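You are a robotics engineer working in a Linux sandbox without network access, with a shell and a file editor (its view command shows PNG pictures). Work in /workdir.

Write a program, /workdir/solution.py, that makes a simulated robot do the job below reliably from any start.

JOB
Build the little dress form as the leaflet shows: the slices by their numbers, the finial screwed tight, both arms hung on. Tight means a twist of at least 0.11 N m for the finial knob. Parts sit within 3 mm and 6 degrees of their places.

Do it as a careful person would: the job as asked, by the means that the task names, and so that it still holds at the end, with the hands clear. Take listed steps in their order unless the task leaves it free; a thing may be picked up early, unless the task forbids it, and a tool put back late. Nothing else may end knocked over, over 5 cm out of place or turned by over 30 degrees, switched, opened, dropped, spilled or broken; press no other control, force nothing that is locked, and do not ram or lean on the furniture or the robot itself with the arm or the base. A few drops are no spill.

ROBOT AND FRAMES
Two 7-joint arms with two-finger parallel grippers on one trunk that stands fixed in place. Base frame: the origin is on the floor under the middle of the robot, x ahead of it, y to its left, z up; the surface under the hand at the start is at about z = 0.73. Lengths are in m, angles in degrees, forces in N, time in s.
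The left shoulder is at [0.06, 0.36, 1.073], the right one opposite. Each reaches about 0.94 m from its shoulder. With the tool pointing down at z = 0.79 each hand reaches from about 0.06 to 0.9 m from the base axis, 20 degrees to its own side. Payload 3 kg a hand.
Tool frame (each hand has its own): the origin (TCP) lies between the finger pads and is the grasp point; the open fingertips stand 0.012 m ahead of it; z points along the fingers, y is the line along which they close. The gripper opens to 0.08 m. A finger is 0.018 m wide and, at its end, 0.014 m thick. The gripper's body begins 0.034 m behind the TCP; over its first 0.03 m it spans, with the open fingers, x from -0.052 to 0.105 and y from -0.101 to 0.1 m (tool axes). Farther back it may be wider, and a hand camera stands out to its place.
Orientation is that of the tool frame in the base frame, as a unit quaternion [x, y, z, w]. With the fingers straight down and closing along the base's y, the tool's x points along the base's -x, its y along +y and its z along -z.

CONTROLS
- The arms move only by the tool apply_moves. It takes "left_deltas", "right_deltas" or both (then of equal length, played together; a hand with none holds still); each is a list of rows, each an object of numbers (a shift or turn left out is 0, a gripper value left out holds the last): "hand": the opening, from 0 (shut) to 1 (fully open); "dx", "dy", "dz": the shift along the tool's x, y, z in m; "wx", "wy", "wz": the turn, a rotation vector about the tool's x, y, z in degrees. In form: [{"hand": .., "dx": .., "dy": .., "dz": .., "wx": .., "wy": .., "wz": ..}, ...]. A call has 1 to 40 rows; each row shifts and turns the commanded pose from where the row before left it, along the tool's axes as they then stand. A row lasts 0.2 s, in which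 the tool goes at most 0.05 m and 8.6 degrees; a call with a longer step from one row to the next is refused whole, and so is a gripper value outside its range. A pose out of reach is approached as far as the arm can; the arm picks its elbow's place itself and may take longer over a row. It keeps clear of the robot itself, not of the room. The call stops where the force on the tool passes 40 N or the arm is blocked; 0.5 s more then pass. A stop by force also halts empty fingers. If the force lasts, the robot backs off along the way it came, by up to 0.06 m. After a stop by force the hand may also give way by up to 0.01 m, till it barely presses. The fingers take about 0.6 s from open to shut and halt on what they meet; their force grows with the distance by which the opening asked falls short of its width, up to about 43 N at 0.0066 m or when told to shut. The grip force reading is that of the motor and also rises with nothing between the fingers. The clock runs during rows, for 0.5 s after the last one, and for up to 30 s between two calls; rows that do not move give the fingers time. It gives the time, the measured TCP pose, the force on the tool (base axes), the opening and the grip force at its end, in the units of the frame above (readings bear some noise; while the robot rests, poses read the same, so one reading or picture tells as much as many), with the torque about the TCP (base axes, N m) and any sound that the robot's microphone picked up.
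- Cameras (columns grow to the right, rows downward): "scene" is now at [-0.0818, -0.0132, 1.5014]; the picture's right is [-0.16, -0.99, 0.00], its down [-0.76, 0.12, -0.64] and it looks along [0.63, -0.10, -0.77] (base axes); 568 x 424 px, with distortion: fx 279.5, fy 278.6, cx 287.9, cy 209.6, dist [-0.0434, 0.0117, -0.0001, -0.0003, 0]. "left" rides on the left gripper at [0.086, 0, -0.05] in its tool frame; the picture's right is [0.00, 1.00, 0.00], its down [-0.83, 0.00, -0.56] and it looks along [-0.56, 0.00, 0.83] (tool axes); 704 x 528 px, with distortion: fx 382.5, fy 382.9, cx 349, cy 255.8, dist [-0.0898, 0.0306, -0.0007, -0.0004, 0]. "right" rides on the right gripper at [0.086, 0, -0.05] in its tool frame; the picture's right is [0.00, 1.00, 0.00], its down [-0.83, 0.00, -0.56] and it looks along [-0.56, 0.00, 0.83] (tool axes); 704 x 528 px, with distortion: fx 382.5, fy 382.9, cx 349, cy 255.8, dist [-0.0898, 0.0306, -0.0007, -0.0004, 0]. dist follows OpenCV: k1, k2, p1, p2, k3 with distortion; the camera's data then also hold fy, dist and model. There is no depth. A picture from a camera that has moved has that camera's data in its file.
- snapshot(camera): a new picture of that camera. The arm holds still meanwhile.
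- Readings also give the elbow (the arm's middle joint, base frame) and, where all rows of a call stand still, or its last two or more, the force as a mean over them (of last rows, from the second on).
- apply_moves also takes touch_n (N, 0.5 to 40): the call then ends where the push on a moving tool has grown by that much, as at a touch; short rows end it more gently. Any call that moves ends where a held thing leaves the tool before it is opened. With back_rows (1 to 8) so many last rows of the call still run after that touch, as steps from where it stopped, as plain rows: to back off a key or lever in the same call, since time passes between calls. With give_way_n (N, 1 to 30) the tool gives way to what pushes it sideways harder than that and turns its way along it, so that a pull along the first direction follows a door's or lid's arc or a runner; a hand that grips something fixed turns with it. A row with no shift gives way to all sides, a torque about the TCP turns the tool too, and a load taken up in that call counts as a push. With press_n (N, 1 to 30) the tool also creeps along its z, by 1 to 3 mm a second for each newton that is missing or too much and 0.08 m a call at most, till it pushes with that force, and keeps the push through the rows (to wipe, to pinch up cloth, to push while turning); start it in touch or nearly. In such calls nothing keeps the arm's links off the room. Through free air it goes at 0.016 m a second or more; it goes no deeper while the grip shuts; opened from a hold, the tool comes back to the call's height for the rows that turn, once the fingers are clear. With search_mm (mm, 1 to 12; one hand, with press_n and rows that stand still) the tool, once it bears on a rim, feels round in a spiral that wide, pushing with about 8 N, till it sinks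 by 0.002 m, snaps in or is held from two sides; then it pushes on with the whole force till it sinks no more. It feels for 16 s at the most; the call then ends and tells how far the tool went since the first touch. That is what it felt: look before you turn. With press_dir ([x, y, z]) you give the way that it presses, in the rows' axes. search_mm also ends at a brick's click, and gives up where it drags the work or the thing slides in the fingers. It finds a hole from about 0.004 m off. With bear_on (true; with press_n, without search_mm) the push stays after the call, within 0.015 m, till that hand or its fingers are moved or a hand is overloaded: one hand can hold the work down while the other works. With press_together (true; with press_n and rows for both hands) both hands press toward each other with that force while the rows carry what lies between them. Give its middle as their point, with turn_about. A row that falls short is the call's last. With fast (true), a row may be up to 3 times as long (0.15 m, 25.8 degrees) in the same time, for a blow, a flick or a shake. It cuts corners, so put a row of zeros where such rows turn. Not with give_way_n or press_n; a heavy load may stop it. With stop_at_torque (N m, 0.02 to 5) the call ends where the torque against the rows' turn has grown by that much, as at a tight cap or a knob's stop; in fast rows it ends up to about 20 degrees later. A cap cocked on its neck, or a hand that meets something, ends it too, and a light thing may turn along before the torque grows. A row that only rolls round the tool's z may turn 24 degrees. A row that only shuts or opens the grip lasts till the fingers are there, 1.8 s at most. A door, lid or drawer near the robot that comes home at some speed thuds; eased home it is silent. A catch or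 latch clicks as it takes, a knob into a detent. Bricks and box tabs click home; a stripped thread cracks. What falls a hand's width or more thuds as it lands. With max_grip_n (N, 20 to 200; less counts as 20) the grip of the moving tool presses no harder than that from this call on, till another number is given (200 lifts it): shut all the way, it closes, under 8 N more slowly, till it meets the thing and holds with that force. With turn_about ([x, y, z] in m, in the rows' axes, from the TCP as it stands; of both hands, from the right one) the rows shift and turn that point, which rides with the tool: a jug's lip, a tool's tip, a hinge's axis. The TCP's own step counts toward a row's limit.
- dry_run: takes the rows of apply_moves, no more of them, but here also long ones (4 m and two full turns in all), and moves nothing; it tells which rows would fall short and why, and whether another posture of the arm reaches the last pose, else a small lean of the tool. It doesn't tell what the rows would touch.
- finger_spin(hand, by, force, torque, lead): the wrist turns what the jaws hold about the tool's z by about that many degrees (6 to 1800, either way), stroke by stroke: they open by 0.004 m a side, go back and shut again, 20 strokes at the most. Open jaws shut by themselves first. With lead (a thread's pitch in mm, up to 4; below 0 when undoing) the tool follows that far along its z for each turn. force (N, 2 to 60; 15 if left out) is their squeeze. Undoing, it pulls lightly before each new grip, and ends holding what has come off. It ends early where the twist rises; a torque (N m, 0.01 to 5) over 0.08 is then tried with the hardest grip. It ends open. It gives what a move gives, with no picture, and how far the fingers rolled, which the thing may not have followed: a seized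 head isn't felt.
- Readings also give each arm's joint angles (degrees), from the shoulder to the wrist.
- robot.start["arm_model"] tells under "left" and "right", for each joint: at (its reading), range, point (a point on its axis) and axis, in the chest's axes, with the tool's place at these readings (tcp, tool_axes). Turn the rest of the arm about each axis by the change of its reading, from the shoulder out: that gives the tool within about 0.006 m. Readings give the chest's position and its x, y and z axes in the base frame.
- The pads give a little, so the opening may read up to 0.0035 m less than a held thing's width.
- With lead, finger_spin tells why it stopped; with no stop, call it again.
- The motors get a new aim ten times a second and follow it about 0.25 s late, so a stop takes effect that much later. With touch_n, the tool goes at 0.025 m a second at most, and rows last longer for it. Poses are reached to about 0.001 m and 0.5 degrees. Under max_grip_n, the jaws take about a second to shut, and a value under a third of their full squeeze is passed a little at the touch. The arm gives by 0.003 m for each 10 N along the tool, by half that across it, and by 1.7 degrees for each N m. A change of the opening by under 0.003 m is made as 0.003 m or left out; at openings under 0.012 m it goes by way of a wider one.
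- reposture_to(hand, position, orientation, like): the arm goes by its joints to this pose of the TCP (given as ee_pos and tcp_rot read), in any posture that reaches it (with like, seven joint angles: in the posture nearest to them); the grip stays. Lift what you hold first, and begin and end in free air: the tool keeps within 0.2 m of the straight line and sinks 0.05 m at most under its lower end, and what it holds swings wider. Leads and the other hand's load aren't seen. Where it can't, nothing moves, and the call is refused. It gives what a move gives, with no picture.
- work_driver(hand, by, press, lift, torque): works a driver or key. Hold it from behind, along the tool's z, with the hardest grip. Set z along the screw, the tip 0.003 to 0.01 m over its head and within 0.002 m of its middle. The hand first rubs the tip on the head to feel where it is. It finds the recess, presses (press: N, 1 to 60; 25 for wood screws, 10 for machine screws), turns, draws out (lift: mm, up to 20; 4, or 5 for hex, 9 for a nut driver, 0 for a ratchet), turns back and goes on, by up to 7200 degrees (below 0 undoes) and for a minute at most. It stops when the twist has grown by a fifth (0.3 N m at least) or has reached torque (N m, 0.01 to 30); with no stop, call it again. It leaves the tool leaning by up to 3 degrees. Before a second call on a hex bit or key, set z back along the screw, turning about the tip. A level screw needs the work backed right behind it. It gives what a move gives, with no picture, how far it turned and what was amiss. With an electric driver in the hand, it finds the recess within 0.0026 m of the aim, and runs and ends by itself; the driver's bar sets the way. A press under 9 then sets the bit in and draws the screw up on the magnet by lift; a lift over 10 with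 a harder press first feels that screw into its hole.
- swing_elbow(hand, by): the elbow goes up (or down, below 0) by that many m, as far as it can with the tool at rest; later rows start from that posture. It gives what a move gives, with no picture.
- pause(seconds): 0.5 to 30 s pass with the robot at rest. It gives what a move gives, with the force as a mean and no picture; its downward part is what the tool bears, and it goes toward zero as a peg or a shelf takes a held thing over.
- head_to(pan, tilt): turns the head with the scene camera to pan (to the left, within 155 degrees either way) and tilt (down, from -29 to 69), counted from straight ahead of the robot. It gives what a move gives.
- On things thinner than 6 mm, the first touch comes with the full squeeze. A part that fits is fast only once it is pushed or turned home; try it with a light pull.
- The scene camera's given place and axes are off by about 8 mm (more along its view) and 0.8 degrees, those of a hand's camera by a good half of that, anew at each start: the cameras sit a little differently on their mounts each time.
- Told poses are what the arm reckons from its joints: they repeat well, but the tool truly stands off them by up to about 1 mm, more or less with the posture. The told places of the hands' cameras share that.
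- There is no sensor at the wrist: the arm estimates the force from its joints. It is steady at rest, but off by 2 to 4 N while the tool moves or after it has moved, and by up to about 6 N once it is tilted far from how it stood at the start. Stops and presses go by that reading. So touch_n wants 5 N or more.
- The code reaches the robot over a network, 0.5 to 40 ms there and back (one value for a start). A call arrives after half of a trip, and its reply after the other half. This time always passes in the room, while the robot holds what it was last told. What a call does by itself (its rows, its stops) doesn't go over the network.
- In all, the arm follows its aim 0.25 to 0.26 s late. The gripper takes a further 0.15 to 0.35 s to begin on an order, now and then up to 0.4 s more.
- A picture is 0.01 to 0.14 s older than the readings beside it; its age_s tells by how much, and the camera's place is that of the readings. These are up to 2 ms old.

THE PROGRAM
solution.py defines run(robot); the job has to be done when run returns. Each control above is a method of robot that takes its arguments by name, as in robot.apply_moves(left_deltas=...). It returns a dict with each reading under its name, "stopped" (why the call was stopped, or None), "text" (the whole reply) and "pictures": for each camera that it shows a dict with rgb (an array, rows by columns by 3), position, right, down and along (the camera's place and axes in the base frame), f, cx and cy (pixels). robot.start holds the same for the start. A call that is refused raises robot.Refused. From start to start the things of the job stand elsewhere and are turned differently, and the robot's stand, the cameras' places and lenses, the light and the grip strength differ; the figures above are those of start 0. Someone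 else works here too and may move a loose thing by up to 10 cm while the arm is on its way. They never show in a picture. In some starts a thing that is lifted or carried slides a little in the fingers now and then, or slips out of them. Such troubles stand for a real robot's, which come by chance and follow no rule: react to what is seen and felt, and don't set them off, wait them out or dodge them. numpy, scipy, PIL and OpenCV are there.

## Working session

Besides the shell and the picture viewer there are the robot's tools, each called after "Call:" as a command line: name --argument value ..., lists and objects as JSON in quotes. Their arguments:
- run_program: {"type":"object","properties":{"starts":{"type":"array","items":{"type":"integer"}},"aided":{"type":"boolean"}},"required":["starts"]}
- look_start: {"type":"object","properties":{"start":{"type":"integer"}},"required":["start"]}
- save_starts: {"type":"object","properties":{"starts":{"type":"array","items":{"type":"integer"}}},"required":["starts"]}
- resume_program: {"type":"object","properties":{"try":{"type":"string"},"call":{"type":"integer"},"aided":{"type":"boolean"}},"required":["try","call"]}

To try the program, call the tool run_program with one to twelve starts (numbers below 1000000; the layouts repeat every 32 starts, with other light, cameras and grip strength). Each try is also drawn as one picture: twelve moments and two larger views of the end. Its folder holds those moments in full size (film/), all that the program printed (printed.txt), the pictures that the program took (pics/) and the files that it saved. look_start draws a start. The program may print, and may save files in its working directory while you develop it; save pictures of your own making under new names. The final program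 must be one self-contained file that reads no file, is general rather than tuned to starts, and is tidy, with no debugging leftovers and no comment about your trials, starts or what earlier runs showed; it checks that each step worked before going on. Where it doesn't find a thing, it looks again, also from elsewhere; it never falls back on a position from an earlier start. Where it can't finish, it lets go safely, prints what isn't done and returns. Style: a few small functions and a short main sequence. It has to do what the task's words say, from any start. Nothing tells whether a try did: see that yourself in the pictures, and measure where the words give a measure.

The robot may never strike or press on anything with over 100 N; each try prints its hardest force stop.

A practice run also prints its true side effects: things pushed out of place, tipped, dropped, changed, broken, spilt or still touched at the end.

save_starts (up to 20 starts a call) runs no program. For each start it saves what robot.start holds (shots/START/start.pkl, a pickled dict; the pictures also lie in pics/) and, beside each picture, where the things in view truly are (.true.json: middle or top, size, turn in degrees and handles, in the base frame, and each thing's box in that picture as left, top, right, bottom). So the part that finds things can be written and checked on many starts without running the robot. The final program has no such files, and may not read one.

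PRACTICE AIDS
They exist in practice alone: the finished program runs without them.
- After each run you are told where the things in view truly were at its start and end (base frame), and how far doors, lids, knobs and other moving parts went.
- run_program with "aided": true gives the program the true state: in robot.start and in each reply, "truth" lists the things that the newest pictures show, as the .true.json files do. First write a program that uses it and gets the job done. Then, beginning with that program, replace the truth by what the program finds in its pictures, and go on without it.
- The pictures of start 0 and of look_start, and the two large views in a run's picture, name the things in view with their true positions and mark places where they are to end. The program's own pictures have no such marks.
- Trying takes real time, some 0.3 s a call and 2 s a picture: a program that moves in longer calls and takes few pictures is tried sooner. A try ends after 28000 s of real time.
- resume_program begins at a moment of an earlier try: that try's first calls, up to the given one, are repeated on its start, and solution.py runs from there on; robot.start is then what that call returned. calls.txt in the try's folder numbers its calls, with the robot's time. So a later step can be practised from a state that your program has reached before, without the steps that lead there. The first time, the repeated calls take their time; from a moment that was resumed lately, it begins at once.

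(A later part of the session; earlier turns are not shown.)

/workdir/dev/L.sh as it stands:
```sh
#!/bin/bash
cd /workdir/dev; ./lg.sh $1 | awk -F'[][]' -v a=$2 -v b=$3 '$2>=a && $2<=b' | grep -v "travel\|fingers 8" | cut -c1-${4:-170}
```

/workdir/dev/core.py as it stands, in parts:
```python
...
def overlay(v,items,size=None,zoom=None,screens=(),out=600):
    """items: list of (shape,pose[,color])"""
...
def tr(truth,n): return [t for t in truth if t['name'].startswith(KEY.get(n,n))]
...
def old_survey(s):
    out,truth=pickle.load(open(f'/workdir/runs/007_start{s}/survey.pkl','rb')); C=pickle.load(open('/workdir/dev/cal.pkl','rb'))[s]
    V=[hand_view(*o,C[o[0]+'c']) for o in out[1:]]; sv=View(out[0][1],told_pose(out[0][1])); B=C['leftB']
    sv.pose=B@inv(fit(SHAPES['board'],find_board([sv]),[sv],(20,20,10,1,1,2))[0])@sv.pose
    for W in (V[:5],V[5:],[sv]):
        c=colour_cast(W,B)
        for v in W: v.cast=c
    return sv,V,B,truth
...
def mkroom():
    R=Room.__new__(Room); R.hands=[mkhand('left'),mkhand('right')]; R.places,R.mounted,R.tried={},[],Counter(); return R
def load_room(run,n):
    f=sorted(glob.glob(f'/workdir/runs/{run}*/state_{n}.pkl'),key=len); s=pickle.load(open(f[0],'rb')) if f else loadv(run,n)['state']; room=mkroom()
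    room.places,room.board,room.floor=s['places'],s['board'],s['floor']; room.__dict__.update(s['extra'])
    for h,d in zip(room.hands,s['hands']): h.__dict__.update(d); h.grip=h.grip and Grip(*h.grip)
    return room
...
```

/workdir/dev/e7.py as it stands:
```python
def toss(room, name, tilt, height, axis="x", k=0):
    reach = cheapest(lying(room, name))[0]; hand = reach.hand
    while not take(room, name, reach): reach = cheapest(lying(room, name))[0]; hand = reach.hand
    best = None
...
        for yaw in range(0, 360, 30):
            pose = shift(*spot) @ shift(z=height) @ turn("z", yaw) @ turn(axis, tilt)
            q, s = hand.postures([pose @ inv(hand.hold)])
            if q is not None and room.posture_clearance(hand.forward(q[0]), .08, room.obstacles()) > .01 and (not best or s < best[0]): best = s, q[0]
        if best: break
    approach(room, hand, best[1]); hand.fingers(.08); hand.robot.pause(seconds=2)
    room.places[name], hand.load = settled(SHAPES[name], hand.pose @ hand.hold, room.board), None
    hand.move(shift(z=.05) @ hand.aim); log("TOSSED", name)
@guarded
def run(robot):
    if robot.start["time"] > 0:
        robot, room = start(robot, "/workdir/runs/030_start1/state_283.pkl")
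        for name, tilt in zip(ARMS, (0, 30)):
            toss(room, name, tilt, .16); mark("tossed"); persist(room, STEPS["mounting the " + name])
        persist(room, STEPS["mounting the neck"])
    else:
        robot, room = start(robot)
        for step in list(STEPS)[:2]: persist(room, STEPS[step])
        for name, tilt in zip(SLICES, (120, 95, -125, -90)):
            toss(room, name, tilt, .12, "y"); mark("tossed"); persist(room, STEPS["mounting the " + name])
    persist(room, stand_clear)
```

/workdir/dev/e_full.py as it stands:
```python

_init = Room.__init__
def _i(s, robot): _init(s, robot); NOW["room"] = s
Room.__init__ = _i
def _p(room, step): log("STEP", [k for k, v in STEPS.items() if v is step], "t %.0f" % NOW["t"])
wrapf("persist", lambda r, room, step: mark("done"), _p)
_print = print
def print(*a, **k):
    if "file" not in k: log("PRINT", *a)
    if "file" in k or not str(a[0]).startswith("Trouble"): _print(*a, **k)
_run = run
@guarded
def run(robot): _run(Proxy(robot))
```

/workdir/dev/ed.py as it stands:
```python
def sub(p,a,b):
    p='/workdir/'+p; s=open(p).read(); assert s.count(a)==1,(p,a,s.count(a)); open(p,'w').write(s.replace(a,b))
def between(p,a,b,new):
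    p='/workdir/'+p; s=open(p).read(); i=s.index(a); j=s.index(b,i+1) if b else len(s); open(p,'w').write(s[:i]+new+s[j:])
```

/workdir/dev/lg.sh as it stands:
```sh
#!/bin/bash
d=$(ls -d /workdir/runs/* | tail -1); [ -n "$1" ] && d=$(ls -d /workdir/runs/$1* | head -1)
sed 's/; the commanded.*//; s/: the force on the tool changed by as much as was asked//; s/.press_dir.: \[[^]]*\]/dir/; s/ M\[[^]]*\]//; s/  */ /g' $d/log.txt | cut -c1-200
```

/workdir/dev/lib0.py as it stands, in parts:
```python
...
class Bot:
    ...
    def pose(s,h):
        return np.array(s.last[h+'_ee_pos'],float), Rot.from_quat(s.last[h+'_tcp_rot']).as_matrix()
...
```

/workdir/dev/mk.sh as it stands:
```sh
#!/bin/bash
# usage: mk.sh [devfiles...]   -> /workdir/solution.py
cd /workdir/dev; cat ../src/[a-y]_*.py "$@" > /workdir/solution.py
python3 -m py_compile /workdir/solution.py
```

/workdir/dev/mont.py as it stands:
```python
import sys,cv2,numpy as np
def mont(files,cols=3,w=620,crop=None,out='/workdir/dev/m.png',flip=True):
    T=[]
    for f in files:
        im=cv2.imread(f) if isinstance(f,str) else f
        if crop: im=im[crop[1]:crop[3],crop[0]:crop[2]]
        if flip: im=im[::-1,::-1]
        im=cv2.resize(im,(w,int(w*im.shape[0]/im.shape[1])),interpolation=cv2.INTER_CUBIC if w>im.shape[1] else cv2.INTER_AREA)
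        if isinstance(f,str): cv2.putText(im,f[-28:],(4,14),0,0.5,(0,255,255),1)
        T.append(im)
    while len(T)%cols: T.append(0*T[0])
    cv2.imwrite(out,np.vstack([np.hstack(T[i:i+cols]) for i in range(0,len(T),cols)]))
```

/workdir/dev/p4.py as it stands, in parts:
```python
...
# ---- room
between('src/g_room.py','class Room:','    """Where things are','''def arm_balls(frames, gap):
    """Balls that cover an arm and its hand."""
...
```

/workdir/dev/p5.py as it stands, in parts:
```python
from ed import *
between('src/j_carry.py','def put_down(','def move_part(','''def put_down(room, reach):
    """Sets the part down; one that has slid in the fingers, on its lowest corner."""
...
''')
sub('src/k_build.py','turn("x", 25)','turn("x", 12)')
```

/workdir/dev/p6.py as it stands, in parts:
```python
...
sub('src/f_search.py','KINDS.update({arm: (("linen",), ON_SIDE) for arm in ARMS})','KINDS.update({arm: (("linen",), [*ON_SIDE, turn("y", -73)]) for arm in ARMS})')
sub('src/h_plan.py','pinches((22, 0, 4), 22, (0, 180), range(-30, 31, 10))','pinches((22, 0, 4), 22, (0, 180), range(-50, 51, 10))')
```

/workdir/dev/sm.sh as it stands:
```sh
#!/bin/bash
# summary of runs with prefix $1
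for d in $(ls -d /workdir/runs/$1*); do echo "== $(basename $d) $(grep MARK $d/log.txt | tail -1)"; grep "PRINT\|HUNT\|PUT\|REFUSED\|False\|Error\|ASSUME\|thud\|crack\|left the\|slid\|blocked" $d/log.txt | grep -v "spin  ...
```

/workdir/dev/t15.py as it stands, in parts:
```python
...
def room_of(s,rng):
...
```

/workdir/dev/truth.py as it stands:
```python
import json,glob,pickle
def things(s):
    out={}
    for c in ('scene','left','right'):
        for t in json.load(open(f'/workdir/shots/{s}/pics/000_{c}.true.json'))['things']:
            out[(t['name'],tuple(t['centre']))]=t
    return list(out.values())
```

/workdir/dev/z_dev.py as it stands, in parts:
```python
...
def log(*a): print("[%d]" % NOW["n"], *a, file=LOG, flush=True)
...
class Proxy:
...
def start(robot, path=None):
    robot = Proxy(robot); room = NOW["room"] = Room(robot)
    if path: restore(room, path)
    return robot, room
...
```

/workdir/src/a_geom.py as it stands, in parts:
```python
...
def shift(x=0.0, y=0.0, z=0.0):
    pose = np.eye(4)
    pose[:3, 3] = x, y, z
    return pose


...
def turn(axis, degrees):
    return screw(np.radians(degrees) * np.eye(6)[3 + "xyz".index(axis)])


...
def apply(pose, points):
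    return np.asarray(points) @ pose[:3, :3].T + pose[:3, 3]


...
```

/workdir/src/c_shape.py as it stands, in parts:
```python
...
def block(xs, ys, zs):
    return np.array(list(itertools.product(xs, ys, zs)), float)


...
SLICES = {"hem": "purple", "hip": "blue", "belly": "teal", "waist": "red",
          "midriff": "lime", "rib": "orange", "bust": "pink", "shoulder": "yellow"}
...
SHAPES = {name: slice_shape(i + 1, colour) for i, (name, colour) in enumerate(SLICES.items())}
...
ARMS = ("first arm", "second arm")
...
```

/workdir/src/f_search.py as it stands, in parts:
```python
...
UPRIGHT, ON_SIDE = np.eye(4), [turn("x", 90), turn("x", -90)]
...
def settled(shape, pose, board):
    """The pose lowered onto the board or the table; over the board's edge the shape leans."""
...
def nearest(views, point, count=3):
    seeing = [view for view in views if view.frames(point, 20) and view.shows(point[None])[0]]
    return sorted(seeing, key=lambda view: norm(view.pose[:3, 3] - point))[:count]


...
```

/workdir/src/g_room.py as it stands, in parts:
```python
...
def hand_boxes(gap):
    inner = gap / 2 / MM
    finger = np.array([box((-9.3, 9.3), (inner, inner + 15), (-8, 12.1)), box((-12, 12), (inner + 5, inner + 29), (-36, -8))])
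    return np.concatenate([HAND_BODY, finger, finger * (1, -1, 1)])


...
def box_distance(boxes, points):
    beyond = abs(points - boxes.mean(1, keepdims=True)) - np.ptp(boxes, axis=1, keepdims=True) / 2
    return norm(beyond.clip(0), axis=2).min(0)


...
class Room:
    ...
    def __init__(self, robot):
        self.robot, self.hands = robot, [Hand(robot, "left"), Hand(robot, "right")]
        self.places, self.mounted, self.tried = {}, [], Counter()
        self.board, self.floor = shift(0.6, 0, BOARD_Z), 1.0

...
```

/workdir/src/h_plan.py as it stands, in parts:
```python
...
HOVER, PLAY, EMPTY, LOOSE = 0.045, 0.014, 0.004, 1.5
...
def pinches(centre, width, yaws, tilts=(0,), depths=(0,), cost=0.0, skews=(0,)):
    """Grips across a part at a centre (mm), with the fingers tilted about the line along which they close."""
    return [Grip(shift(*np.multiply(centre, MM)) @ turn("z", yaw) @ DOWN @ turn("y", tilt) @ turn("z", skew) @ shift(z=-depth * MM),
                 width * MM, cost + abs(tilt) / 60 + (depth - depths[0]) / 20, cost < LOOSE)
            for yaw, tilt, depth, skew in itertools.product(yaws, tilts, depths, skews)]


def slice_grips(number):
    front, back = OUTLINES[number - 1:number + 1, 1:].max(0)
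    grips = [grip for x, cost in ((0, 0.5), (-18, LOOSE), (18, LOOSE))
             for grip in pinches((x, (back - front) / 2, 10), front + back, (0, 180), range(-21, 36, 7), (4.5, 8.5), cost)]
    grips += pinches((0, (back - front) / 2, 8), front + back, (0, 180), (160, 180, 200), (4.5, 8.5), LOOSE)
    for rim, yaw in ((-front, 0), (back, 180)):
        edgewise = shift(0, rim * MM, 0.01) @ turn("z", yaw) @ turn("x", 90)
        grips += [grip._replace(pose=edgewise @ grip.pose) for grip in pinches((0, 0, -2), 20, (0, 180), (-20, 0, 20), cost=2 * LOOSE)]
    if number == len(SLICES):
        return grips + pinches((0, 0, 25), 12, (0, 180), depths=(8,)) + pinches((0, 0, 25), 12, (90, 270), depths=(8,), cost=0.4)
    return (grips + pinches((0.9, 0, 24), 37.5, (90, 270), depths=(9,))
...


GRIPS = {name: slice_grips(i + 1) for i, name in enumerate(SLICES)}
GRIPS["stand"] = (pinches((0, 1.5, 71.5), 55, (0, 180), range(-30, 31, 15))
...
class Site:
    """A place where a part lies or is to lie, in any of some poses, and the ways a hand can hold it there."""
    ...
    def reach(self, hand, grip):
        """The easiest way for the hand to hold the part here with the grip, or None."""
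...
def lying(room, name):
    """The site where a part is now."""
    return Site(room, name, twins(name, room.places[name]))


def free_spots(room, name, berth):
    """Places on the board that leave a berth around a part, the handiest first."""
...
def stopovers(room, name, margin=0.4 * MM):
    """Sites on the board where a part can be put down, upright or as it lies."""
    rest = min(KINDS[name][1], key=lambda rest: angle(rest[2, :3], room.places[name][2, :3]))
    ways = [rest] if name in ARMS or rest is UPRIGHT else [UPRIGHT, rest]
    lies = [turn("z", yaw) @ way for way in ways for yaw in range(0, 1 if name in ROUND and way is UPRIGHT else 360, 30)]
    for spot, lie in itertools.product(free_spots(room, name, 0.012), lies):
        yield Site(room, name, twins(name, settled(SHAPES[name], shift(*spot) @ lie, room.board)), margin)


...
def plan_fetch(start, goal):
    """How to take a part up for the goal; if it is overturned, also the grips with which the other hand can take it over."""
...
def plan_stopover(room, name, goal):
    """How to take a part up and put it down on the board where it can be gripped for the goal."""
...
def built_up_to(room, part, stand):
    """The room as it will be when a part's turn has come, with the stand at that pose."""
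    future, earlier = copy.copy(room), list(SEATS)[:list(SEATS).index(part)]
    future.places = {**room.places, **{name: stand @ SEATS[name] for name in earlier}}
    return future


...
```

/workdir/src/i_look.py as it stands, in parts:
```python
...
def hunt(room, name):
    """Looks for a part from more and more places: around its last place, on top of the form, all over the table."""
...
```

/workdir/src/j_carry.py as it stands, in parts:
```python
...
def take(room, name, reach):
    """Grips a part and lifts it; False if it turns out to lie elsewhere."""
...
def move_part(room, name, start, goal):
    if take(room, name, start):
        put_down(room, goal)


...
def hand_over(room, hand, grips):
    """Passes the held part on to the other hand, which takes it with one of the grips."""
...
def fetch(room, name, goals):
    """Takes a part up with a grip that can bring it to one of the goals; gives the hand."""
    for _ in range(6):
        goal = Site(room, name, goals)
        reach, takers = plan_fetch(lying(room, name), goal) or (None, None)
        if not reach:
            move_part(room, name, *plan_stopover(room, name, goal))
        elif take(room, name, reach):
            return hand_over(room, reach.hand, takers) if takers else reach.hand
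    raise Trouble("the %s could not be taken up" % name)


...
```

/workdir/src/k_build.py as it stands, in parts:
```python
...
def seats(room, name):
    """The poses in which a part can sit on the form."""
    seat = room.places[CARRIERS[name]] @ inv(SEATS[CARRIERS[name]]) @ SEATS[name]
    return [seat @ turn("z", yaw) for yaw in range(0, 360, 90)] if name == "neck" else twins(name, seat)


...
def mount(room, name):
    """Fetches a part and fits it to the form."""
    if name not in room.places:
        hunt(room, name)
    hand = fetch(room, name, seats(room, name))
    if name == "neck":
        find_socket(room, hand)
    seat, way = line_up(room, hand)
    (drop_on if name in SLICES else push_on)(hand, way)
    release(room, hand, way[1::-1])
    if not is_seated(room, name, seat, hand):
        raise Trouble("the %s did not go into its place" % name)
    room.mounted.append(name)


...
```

```bash
cd /workdir/dev; python3 - <<'EOF'
from ed import *
sub('dev/e7.py','for spot in free_spots(room, name, 0.012) + [room.places[name][:3, 3]]:','for height, spot in itertools.product(height + np.arange(0, .2, .03), free_spots(room, name, 0.03)[:4]):')
sub('dev/e7.py','zip(SLICES, (120, 95, -125, -90))','zip(SLICES, (-115, -95, -125, -100))')
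sub('dev/e7.py','.12, "y")','.12, "x")')
EOF
./mk.sh z_dev.py e_full.py e7.py
```

```text
(no output)
```

Call:
run_program --starts '[0]' --aided true

```text
start 0: the program ran to its end; ended at 306 s after 102 calls; force stops 0; side effects: none; picture: runs/035_start0/film.png
truly, at the start (base frame, m): dress form stand middle [0.596, -0.096, 0.78], turned 40.0 degrees; hem slice middle [0.623, -0.276, 0.753], turned -39.0 degrees; hip slice middle [0.463, 0.282, 0.753], turned 21.0 degrees; belly slice middle [0.55, -0.446, 0.753], turned 95.0 degrees; waist slice middle [0.712, 0.051, 0.753], turned 111.0 degrees; midriff slice middle [0.505, -0.322, 0.753], turned -78.0 degrees; rib slice middle [0.697, 0.18, 0.753], turned 104.0 degrees; bust slice middle [0.554, 0.1, 0.753], turned 158.0 degrees; shoulder slice middle [0.434, -0.504, 0.754], turned 157.0 degrees; form neck middle [0.442, -0.236, 0.759], turned 100.0 degrees; neck disc middle [0.46, -0.11, 0.749], turned -90.0 degrees; form arm middle [0.675, -0.515, 0.797], turned -90.0 degrees; form arm middle [0.675, -0.415, 0.797], turned 90.0 degrees; finial knob middle [0.382, -0.011, 0.741], turned -176.0 degrees; dress form leaflet middle [0.895, -0.084, 0.863], turned -88.0 degrees; green work board middle [0.575, -0.11, 0.782], turned -90.0 degrees
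truly, at the end (base frame, m): dress form stand middle [0.596, -0.096, 0.78], turned 40.0 degrees; hem slice middle [0.498, -0.022, 0.753], turned 31.0 degrees; hip slice middle [0.463, 0.282, 0.753], turned 21.0 degrees; belly slice middle [0.55, -0.446, 0.753], turned 95.0 degrees; waist slice middle [0.712, 0.051, 0.753], turned 111.0 degrees; midriff slice middle [0.505, -0.322, 0.753], turned -78.0 degrees; rib slice middle [0.697, 0.18, 0.753], turned 104.0 degrees; bust slice middle [0.554, 0.1, 0.753], turned 158.0 degrees; shoulder slice middle [0.434, -0.504, 0.754], turned 157.0 degrees; form neck middle [0.442, -0.236, 0.759], turned 100.0 degrees; neck disc middle [0.46, -0.11, 0.749], turned -90.0 degrees; form arm middle [0.675, -0.515, 0.797], turned -90.0 degrees; form arm middle [0.675, -0.415, 0.797], turned 90.0 degrees; finial knob middle [0.382, -0.011, 0.741], turned -176.0 degrees; green work board middle [0.575, -0.11, 0.782], turned -90.0 degrees; dress form leaflet middle [0.895, -0.084, 0.863], turned -88.0 degrees
EXC Trouble('no attempt worked') call 102
```

```bash
cd /workdir/dev; cat o1.txt | cut -c1-200 | tail -n +6; ./sm.sh 035 140 | head -30; ./L.sh 035 44 999 130 | grep "TOSS\|TAKE\|search\|SEAT\|leant\|Trace" | head -60
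```

```text
5 42s STAND [-44. -28.  50.] l w55 t-0
6 39s STAND [-11.  14.  25.] l w55 t-0 | PRE finial l w22 t10
7 29s 
8 24s STAND [-81.  12.   0.] r w55 t-0
9 29s STAND [-125.  -80.   25.] r w55 t-30
10 25s STAND [-68. -18.  -0.] l w55 t-0 | hem r w11 t-0 => r w38 t-0
11 29s bell r w11 t-20 => l w38 t-0
12 23s STAND [-81. -67.   0.] r w55 t-0
13 27s STAND [-40. -12.   0.] l w55 t-0 | bell r w11 t-20 => r w38 t-0
14 38s fini l w29 t45 => l w22 t28
15 30s bell r w11 t-0 => l w38 t-0
16 31s 
17 29s bell r w11 t-0 => r w38 t-0
18 26s PRE neck r w30 t-0
19 18s 
20 25s PRE finial r w29 t15
21 29s STAND [-54.   0.  25.] l w55 t-0
22 24s 
23 21s STAND [ -48. -135.    0.] l w55 t-0
24 19s 
25 19s PRE finial FAIL no grip is found for the finial | wais l w11 t-4 => l w38 t-0 | finial FAIL no grip is found for the finial
26 20s 
27 22s bell r w11 t-0 => l w38 t-0
28 19s STAND [-111.  -33.   25.] l w38 t-20
29 20s 
30 25s STAND [-59. -17.   0.] r w55 t-0
31 18s 
== 035_start0 [63] MARK tossed real 117
[61]    apply_moves heard: thud
[63] PRINT Trouble: no grip is found for the hem
[65] PRINT Trouble: no grip is found for the hem
[75] PRINT Trouble: no grip is found for the hem
[84] PRINT Trouble: no grip is found for the hem
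[93] PRINT Trouble: no grip is found for the hem
[102] PRINT Trouble: no grip is found for the hem
[102] PRINT EXC Trouble('no attempt worked') call 102

[46] TAKE hem right w38 tilt 0 cost 0.01
[63] TOSSED hem
[102] Traceback (most recent call last):
```

```bash
cd /workdir/dev; cat > t41.py <<'EOF'
from core import *
R=load_room('034',46)
def gap2(first,second):
    boxes = hand_boxes(first.width + PLAY)
    points = np.concatenate([block(*np.linspace(*corners, 8).T) for corners in hand_boxes(second.width + PLAY)])
    return box_distance(boxes, apply(inv(first.pose) @ second.pose, points)).min()
for name in ('hem','waist','shoulder'):
    E=[g for g in GRIPS[name] if g.exact]
    for g in GRIPS[name]:
        if g.cost>=3: print(name,g.pose[:3,2].round(1),g.pose[:3,0].round(1),'w%.0f'%(g.width*1e3),np.sort([gap2(g,t)*1e3 for t in E])[-3:].round(1)) if name!='waist' or 0 else 0
EOF
python3 t41.py | awk 'NR<=24 || NR>36' | cut -c1-100 | awk 'NR%2==1'
```

```text
hem [-0.3  0.   0.9] [0.9 0.  0.3] w57 [ 0.  29.5 29.5]
hem [-0.  0.  1.] [1. 0. 0.] w57 [ 0.  29.7 29.7]
hem [0.3 0.  0.9] [ 0.9  0.  -0.3] w57 [ 0.  30.4 30.4]
hem [ 0.3 -0.   0.9] [-0.9  0.   0.3] w57 [ 0.  30.4 30.4]
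hem [ 0. -0.  1.] [-1.  0.  0.] w57 [ 0.  29.7 29.7]
hem [-0.3  0.   0.9] [-0.9  0.  -0.3] w57 [ 0.  29.5 29.5]
hem [ 0.3  0.9 -0. ] [-0.9  0.3 -0. ] w20 [0. 0. 0.]
hem [-0.3  0.9 -0. ] [-0.9 -0.3  0. ] w20 [0. 0. 0.]
hem [-0.  1. -0.] [ 1.  0. -0.] w20 [0. 0. 2.]
hem [-0.3 -0.9 -0. ] [ 0.9 -0.3 -0. ] w20 [0. 0. 0.]
hem [ 0.3 -0.9 -0. ] [0.9 0.3 0. ] w20 [0. 0. 0.]
hem [ 0. -1. -0.] [-1.  0. -0.] w20 [0. 0. 5.]
shoulder [ 0.3  0.9 -0. ] [-0.9  0.3 -0. ] w20 [0. 0. 0.]
shoulder [-0.3  0.9 -0. ] [-0.9 -0.3  0. ] w20 [0. 0. 0.]
shoulder [-0.  1. -0.] [ 1.  0. -0.] w20 [0. 0. 0.]
shoulder [-0.3 -0.9 -0. ] [ 0.9 -0.3 -0. ] w20 [0. 0. 0.]
shoulder [ 0.3 -0.9 -0. ] [0.9 0.3 0. ] w20 [0. 0. 0.]
shoulder [ 0. -1. -0.] [-1.  0. -0.] w20 [0. 0. 0.]
```

```bash
cd /workdir/dev; python3 - <<'EOF'
from ed import *
between('src/h_plan.py','    for rim, yaw in ((-front','GRIPS = {','''    x, width = (0, 12) if number == len(SLICES) else (0.9, 37.5)
    grips += pinches((x, 0, 35.6), width, (90, 270), (-50, 50), cost=2 * LOOSE)
    if number == len(SLICES):
        return grips + pinches((0, 0, 25), 12, (0, 180), depths=(8,)) + pinches((0, 0, 25), 12, (90, 270), depths=(8,), cost=0.4)
    return (grips + pinches((x, 0, 24), width, (90, 270), depths=(9,))
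            + pinches((14, 0, 27), 11.3, range(0, 360, 20), range(-40, 41, 20), (6, 9), LOOSE + 0.5))


''')
between('src/h_plan.py','    ways = [rest] if name in ARMS','    lies = ','''    if name in SLICES and abs(rest[2, 1]) > 0.9:
        ways = [turn("x", 20 * rest[2, 1])]
    else:
        ways = [rest] if name in ARMS or rest is UPRIGHT else [UPRIGHT, rest]
''')
sub('src/h_plan.py','where a part can be put down, upright or as it lies.','where a part can be put down, upright or as it lies; a slice that is on edge, leaning a little.')
sub('src/j_carry.py','''        if not reach:
            move_part(room, name, *plan_stopover(room, name, goal))
        elif take(room, name, reach):
            return hand_over(room, reach.hand, takers) if takers else reach.hand
''','''        if not reach:
            move_part(room, name, *plan_stopover(room, name, goal))
        elif take(room, name, reach):
            return hand_over(room, reach.hand, takers) if takers else reach.hand
''')
sub('src/k_build.py','''    if name not in room.places:
        hunt(room, name)
    hand = fetch''','''    if name in room.begun:
        hunt(room, name)
    room.begun.add(name)
    hand = fetch''')
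sub('src/g_room.py','self.places, self.mounted, self.tried = {}, [], Counter()','self.places, self.mounted, self.begun, self.tried = {}, [], set(), Counter()')
sub('dev/core.py','R.places,R.mounted,R.tried={},[],Counter()','R.places,R.mounted,R.tried,R.begun={},[],Counter(),set()')
sub('dev/e7.py','log("TOSSED", name)','log("TOSSED", name); hunt(room, name)')
EOF
cat > t41.py <<'EOF'
from core import *
R=load_room('034',46)
for name in ('hem','waist','shoulder'):
  for rest in [turn('x',162)]+ON_SIDE:
    o=[]
    for yaw in range(0,360,60):
        R.places[name]=settled(SHAPES[name],shift(.5,-.02,.74)@turn('z',yaw)@rest,R.board); t0=time.time(); F=built_up_to(R,name,R.places['stand']); G=Site(F,name,seats(F,name))
        p=plan_fetch(lying(F,name),G)
        try: o.append('H' if p else 'S' if plan_stopover(F,name,G) else '')
        except Trouble: o.append('-')
        o[-1]+='%.0f'%(time.time()-t0)
    R.places[name]=shift(5); print(name,rest[2,:3].round(1),o,flush=True)
EOF
timeout 550 python3 t41.py
```

```text
hem [ 0.   0.3 -1. ] ['H2', 'H2', 'H1', 'H1', '-0', 'H1']
hem [0. 1. 0.] ['-0', '-0', '-0', 'S2', 'S2', 'S2']
hem [ 0. -1.  0.] ['S2', 'S1', 'S2', '-0', '-0', '-0']
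waist [ 0.   0.3 -1. ] ['H2', '-0', 'H2', 'H2', '-0', 'H2']
waist [0. 1. 0.] ['-0', '-0', '-0', '-0', 'S3', 'S3']
waist [ 0. -1.  0.] ['-0', 'S2', 'S2', '-0', '-0', '-0']
shoulder [ 0.   0.3 -1. ] ['H4', '-0', 'H3', 'H2', '-0', 'H2']
shoulder [0. 1. 0.] ['-0', '-0', '-0', 'S2', 'S2', 'S2']
shoulder [ 0. -1.  0.] ['S2', 'S2', 'S2', '-0', '-0', '-0']
```

```bash
cd /workdir/dev; cat > t42.py <<'EOF'
from t15 import *
sv,V,B,T=old_survey(25); t=tr(T,'finial')[0]; print(t,apply(inv(B),t['centre'])); R=room_of(25,np.random.default_rng(0)); print(apply(inv(R.places['leaflet']),t['centre']))
mont([overlay(v,[(SHAPES['leaflet'],R.places['leaflet']),(SHAPES['finial'],R.places['finial'])],size=700,out=500) for v in nearest(V,np.array(t['centre']),3)],3,500)
EOF
python3 t42.py
```

```text
{'name': 'finial knob', 'centre': [0.82, 0.166, 0.741], 'size': [0.022, 0.022, 0.029], 'yaw': -25.0, 'tilt': 90, 'foot_top_z': [0.726, 0.756]} [0.2 0.1 0. ]
[-0.12  0.11  0.01]
```

View /workdir/dev/m.png

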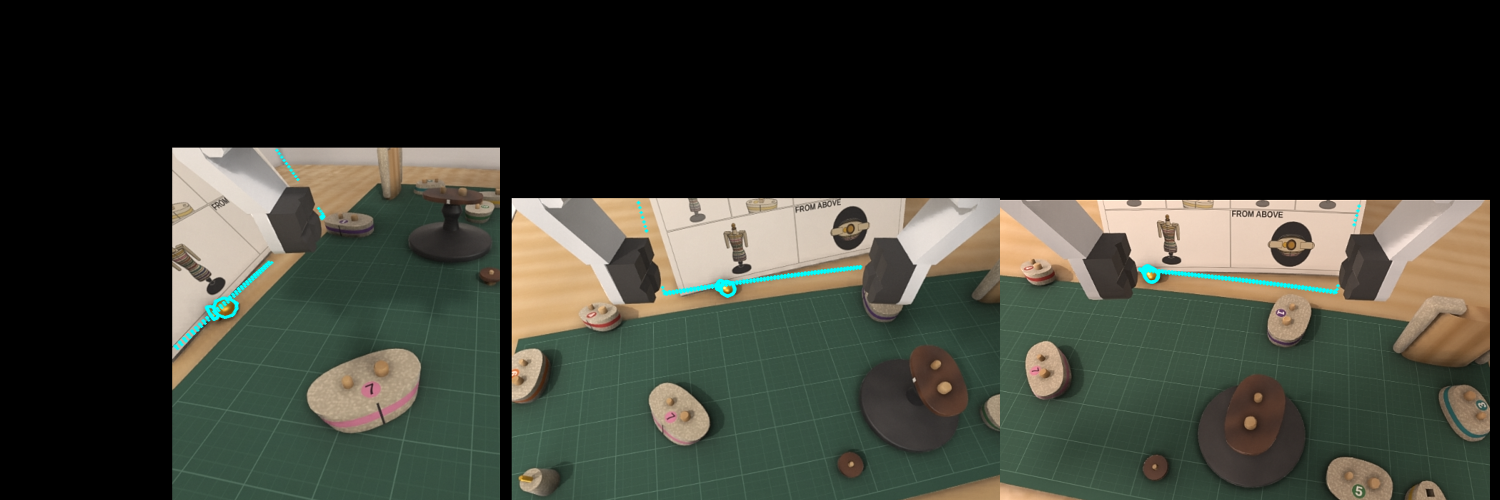

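```bash
cd /workdir/dev; python3 - <<'EOF'
from ed import *
between('src/h_plan.py','    grips = [grip for x, cost in','    x, width = ','''    grips = [grip for x, cost in ((0, 0.5), (-18, LOOSE), (18, LOOSE))
             for grip in pinches((x, (back - front) / 2, 10), front + back, (0, 180), range(-21, 36, 7), (4.5, 8.5), cost)
             + pinches((x, (back - front) / 2, 10), front + back, (0, 180), range(144, 217, 18), (5, 9), cost + LOOSE)]
''')
sub('dev/e7.py','''    if robot.start["time"] > 0:''','''    if abs(robot.start["left_ee_pos"][0] - .6795) > .001: return _run(Proxy(robot))
    if robot.start["time"] > 0:''')
EOF
./mk.sh z_dev.py e_full.py e7.py
```

```text
(no output)
```

Call:
run_program --starts '[0,25,8,9]' --aided true

```text
start 0: the program ran to its end; ended at 347 s after 224 calls; force stops 0; side effects: none; picture: runs/036_start0/film.png
truly, at the start (base frame, m): dress form stand middle [0.596, -0.096, 0.78], turned 40.0 degrees; hem slice middle [0.623, -0.276, 0.753], turned -39.0 degrees; hip slice middle [0.463, 0.282, 0.753], turned 21.0 degrees; belly slice middle [0.55, -0.446, 0.753], turned 95.0 degrees; waist slice middle [0.712, 0.051, 0.753], turned 111.0 degrees; midriff slice middle [0.505, -0.322, 0.753], turned -78.0 degrees; rib slice middle [0.697, 0.18, 0.753], turned 104.0 degrees; bust slice middle [0.554, 0.1, 0.753], turned 158.0 degrees; shoulder slice middle [0.434, -0.504, 0.754], turned 157.0 degrees; form neck middle [0.442, -0.236, 0.759], turned 100.0 degrees; neck disc middle [0.46, -0.11, 0.749], turned -90.0 degrees; form arm middle [0.675, -0.515, 0.797], turned -90.0 degrees; form arm middle [0.675, -0.415, 0.797], turned 90.0 degrees; finial knob middle [0.382, -0.011, 0.741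], turned -176.0 degrees; dress form leaflet middle [0.895, -0.084, 0.863], turned -88.0 degrees; green work board middle [0.575, -0.11, 0.782], turned -90.0 degrees
truly, at the end (base frame, m): dress form stand middle [0.596, -0.096, 0.78], turned 40.0 degrees; hem slice middle [0.595, -0.095, 0.828], turned 39.0 degrees; hip slice middle [0.435, 0.251, 0.753], turned 61.0 degrees; belly slice middle [0.55, -0.446, 0.753], turned 95.0 degrees; waist slice middle [0.712, 0.051, 0.753], turned 111.0 degrees; midriff slice middle [0.505, -0.322, 0.753], turned -78.0 degrees; rib slice middle [0.697, 0.18, 0.753], turned 104.0 degrees; bust slice middle [0.554, 0.1, 0.753], turned 158.0 degrees; shoulder slice middle [0.434, -0.504, 0.754], turned 157.0 degrees; form neck middle [0.442, -0.236, 0.759], turned 100.0 degrees; neck disc middle [0.46, -0.11, 0.749], turned -90.0 degrees; form arm middle [0.675, -0.514, 0.797], turned -90.0 degrees; form arm middle [0.675, -0.415, 0.797], turned 90.0 degrees; finial knob middle [0.382, -0.011, 0.741], turned -176.0 degrees; green work board middle [0.575, -0.11, 0.782], turned -90.0 degrees
EXC Trouble('no attempt worked') call 224

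start 25: the program ran to its end; ended at 128 s after 82 calls; force stops 0; side effects: none; picture: runs/036_start25/film.png
truly, at the start (base frame, m): dress form stand middle [0.576, -0.047, 0.78], turned 173.0 degrees; hem slice middle [0.754, -0.074, 0.753], turned 169.0 degrees; hip slice middle [0.477, 0.401, 0.753], turned -79.0 degrees; belly slice middle [0.652, -0.322, 0.753], turned 20.0 degrees; waist slice middle [0.793, 0.366, 0.751], turned -124.0 degrees; midriff slice middle [0.534, -0.174, 0.753], turned -97.0 degrees; rib slice middle [0.701, 0.463, 0.753], turned 176.0 degrees; bust slice middle [0.607, 0.248, 0.753], turned -141.0 degrees; shoulder slice middle [0.499, -0.26, 0.754], turned 9.0 degrees; form neck middle [0.551, 0.414, 0.759], turned 39.0 degrees; neck disc middle [0.512, 0.055, 0.749], turned -89.0 degrees; form arm middle [0.737, -0.345, 0.797], turned -89.0 degrees; form arm middle [0.734, -0.245, 0.797], turned 91.0 degrees; finial knob middle [0.82, 0.166, 0.741], turned -25.0 degrees; green work board middle [0.627, 0.057, 0.782], turned -89.0 degrees
truly, at the end (base frame, m): dress form stand middle [0.576, -0.047, 0.78], turned 173.0 degrees; hem slice middle [0.754, -0.074, 0.753], turned 169.0 degrees; hip slice middle [0.477, 0.401, 0.753], turned -79.0 degrees; belly slice middle [0.652, -0.322, 0.753], turned 20.0 degrees; waist slice middle [0.793, 0.366, 0.751], turned -124.0 degrees; midriff slice middle [0.534, -0.174, 0.753], turned -97.0 degrees; rib slice middle [0.701, 0.463, 0.753], turned 176.0 degrees; bust slice middle [0.607, 0.248, 0.753], turned -141.0 degrees; shoulder slice middle [0.499, -0.26, 0.754], turned 9.0 degrees; form neck middle [0.551, 0.414, 0.759], turned 39.0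 degrees; neck disc middle [0.512, 0.055, 0.749], turned -89.0 degrees; form arm middle [0.737, -0.345, 0.797], turned -89.0 degrees; form arm middle [0.734, -0.245, 0.797], turned 91.0 degrees; finial knob middle [0.82, 0.166, 0.741], turned -25.0 degrees
Not done: making room around the stand, mounting the hem, mounting the hip, mounting the belly, mounting the waist, mounting the midriff, mounting the rib, mounting the bust, mounting the shoulder, mounting the neck, mounting the disc, mounting the finial, tightening the finial, straightening the slices, mounting the first arm, mounting the second arm, straightening the form

start 8: the program ran to its end; ended at 896 s after 503 calls; force stops 1, the hardest at 40 N; side effects: none; picture: runs/036_start8/film.png
truly, at the start (base frame, m): dress form stand middle [0.726, -0.072, 0.78], turned -180.0 degrees; hem slice middle [0.699, -0.21, 0.753], turned -112.0 degrees; hip slice middle [0.486, 0.257, 0.753], turned -14.0 degrees; belly slice middle [0.632, -0.355, 0.753], turned -10.0 degrees; waist slice middle [0.741, 0.173, 0.753], turned -85.0 degrees; midriff slice middle [0.492, -0.236, 0.753], turned -70.0 degrees; rib slice middle [0.642, 0.348, 0.753], turned 103.0 degrees; bust slice middle [0.592, 0.146, 0.753], turned -86.0 degrees; shoulder slice middle [0.479, -0.337, 0.754], turned -158.0 degrees; form neck middle [0.547, 0.472, 0.743], turned 178.0 degrees; neck disc middle [0.51, -0.01, 0.749], turned -90.0 degrees; form arm middle [0.725, -0.415, 0.797], turned -90.0 degrees; form arm middle [0.725, -0.315, 0.797], turned 90.0 degrees; finial knob middle [0.486, 0.041, 0.75], turned -129.0 degrees; green work board middle [0.625, -0.01, 0.782], turned -90.0 degrees
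truly, at the end (base frame, m): dress form stand middle [0.644, -0.061, 0.78], turned -180.0 degrees; hem slice middle [0.644, -0.063, 0.828], turned -179.0 degrees; hip slice middle [0.644, -0.063, 0.848], turned 179.0 degrees; belly slice middle [0.644, -0.062, 0.868], turned 178.0 degrees; waist slice middle [0.644, -0.06, 0.888], turned 180.0 degrees; midriff slice middle [0.644, -0.058, 0.908], turned -179.0 degrees; rib slice middle [0.645, -0.057, 0.927], turned -177.0 degrees; bust slice middle [0.645, -0.057, 0.947], turned -177.0 degrees; shoulder slice middle [0.645, -0.061, 0.968], turned -178.0 degrees; form neck middle [0.644, -0.062, 0.993], turned -179.0 degrees; neck disc middle [0.644, -0.061, 1.002], turned -76.0 degrees; form arm middle [0.695, -0.06, 0.936], turned 1.0 degrees; form arm middle [0.595, -0.063, 0.936], turned -178.0 degrees; finial knob middle [0.644, -0.062, 1.019], turned -159.0 degrees
The dress form is built.

start 9: the program ran to its end; ended at 980 s after 539 calls; force stops 0; side effects: none; picture: runs/036_start9/film.png
truly, at the start (base frame, m): dress form stand middle [0.8, 0.03, 0.78], turned -111.0 degrees; hem slice middle [0.772, -0.165, 0.753], turned -6.0 degrees; hip slice middle [0.594, 0.391, 0.753], turned 162.0 degrees; belly slice middle [0.674, -0.341, 0.753], turned 64.0 degrees; waist slice middle [0.838, 0.288, 0.753], turned 52.0 degrees; midriff slice middle [0.596, -0.169, 0.753], turned -97.0 degrees; rib slice middle [0.767, 0.446, 0.753], turned -24.0 degrees; bust slice middle [0.739, 0.307, 0.753], turned 1.0 degrees; shoulder slice middle [0.571, -0.32, 0.754], turned 52.0 degrees; form neck middle [0.738, 0.244, 0.759], turned 146.0 degrees; neck disc middle [0.61,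 0.04, 0.749], turned -90.0 degrees; form arm middle [0.825, -0.365, 0.797], turned -90.0 degrees; form arm middle [0.825, -0.265, 0.797], turned 90.0 degrees; finial knob middle [0.735, 0.16, 0.75], turned -162.0 degrees; green work board middle [0.725, 0.04, 0.782], turned -90.0 degrees
truly, at the end (base frame, m): dress form stand middle [0.675, -0.049, 0.78], turned -86.0 degrees; hem slice middle [0.676, -0.048, 0.828], turned -85.0 degrees; hip slice middle [0.676, -0.049, 0.848], turned -87.0 degrees; belly slice middle [0.676, -0.049, 0.868], turned -87.0 degrees; waist slice middle [0.674, -0.049, 0.888], turned -86.0 degrees; midriff slice middle [0.672, -0.05, 0.908], turned -85.0 degrees; rib slice middle [0.671, -0.05, 0.927], turned -85.0 degrees; bust slice middle [0.671, -0.05, 0.947], turned -85.0 degrees; shoulder slice middle [0.674, -0.049, 0.968], turned -85.0 degrees; form neck middle [0.675, -0.049, 0.993], turned 94.0 degrees; neck disc middle [0.674, -0.049, 1.002], turned -104.0 degrees; form arm middle [0.671, 0.001, 0.936], turned 93.0 degrees; form arm middle [0.679, -0.098, 0.937], turned -85.0 degrees; finial knob middle [0.675, -0.049, 1.019], turned 105.0 degrees
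The dress form is built.
```

```bash
cd /workdir/dev; sed -i 's/\\|blocked"/\\|blocked\\|leant"/' sm.sh; ./sm.sh 036 140 | head -60; ./L.sh 036_start0 44 999 130 | grep "TOSS\|TAKE\|search\|SEAT\|leant\|Trace" | head -40
```

```text
== 036_start0 [129] MARK tossed real 196
[61]    apply_moves heard: thud
[63] HUNT hem
[117]    apply_moves heard: thud
[119] HUNT hip
[133] PRINT Trouble: no grip is found for the hip
[135] HUNT hip
[146] PRINT Trouble: no grip is found for the hip
[157] HUNT hip
[171] PRINT Trouble: no grip is found for the hip
[180] HUNT hip
[188] PRINT Trouble: no grip is found for the hip
[198] HUNT hip
[206] PRINT Trouble: no grip is found for the hip
[216] HUNT hip
[224] PRINT Trouble: no grip is found for the hip
[224] PRINT EXC Trouble('no attempt worked') call 224
-1.8 
== 036_start25 [82] MARK done real 138
[40] PRINT Trouble: no grip is found for the finial
[42] PRINT Trouble: no grip is found for the finial
[51] PRINT Trouble: no grip is found for the finial
[60] PRINT Trouble: no grip is found for the finial
[69] PRINT Trouble: no grip is found for the finial
[78] PRINT Trouble: no grip is found for the finial
[82] PRINT Not done: making room around the stand, mounting the hem, mounting the hip, mounting the belly, mounting the waist, mounting the 

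== 036_start8 [503] MARK done real 1409
[51] PUT [ 0.65 -0.06  0.74] right w55 tilt 0 cost 0.01
[503] PRINT The dress form is built.
-2.1 -1.8 -3.4 -1.9 -2.2 -1.5 -2.1 -1.7 -3.5 -0.6 -0.1 0.7 -1.6 
== 036_start9 [539] MARK done real 1487
[70] PUT [ 0.68 -0.05  0.74] left w38 tilt -20 cost 1.90
[539] PRINT The dress form is built.
-1.6 -2.4 -2.2 -2.2 -3.1 -2.3 -2.2 -2.1 -6.8 -0.8 -0.7  3.6 
[46] TAKE hem right w38 tilt 0 cost 0.01
[63] TOSSED hem
[72] search hem 0.71 T [-0.7 0.7 -1. ] yaw -0.7 tilt 0.9/0
[72] TAKE hem left w38 tilt -1 cost 0.02
[99] SEATED hem True
[99] TAKE hip right w38 tilt 0 cost 0.03
[119] TOSSED hip
[129] search hip 0.55 T [ 0.1 -0.1 -1.7] yaw 0.3 tilt 166.9/161
[129] TAKE hip left w57 tilt 1 cost 5.50
[142] search hip 0.38 T [-0.6 0.5 -1.3] yaw 179.8 tilt 167.6/161
[142] TAKE hip left w57 tilt 0 cost 5.49
[165] search hip 0.06 T [-21.5 -16.9 -0.4] yaw -42.7 tilt 169.5/161
[165] TAKE hip right w57 tilt -1 cost 5.50
[171] search hip 0.53 T [ 0.4 -0. 0.3] yaw -0.5 tilt 161.2/161
[224] Traceback (most recent call last):
```

```bash
cd /workdir; ls; wc -l src/*.py; ls dev; ls -d tries/* 2>/dev/null | tail -20
```

```text
__pycache__
dev
pics
runs
shots
solution.py
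src
start0
   95 src/a_geom.py
   78 src/b_arm.py
   91 src/b_hand.py
  127 src/c_shape.py
  129 src/d_view.py
   83 src/e_calib.py
  185 src/f_search.py
  141 src/g_room.py
  225 src/h_plan.py
  131 src/i_look.py
  139 src/j_carry.py
  163 src/k_build.py
   76 src/l_main.py
 1663 total
L.sh
cal.pkl
calib0.py
cam0.py
col.pkl
core.py
e1.py
e2.py
e3.py
e4.py
e5.py
e6.py
e7.py
e_full.py
e_mech.py
e_survey.py
e_t.py
ed.py
g2.py
g3.py
g4.py
geo.pkl
geo.py
lg.sh
lib0.py
m.png
m2.png
mk.sh
mont.py
o1.txt
o2.txt
p1.py
p2.py
p3.py
p4.py
p5.py
p6.py
p7.py
refine.py
sm.sh
st.pkl
st309.pkl
st389.pkl
t1.py
t10.py
t11.py
t12.py
t13.py
t14.py
t15.py
t16.py
t17.py
t18.py
t19.py
t2.py
t20.py
t21.py
t22.py
t23.py
t24.py
t25.py
t26.py
t27.py
t28.py
t29.py
t3.py
t30.py
t31.py
t32.py
t33.py
t34.py
t35.py
t36.py
t37.py
t38.py
t39.py
t4.py
t40.py
t41.py
t42.py
t5.py
t6.py
t7.py
t8.py
t9.py
truth.py
x_common.py
z_dev.py
```

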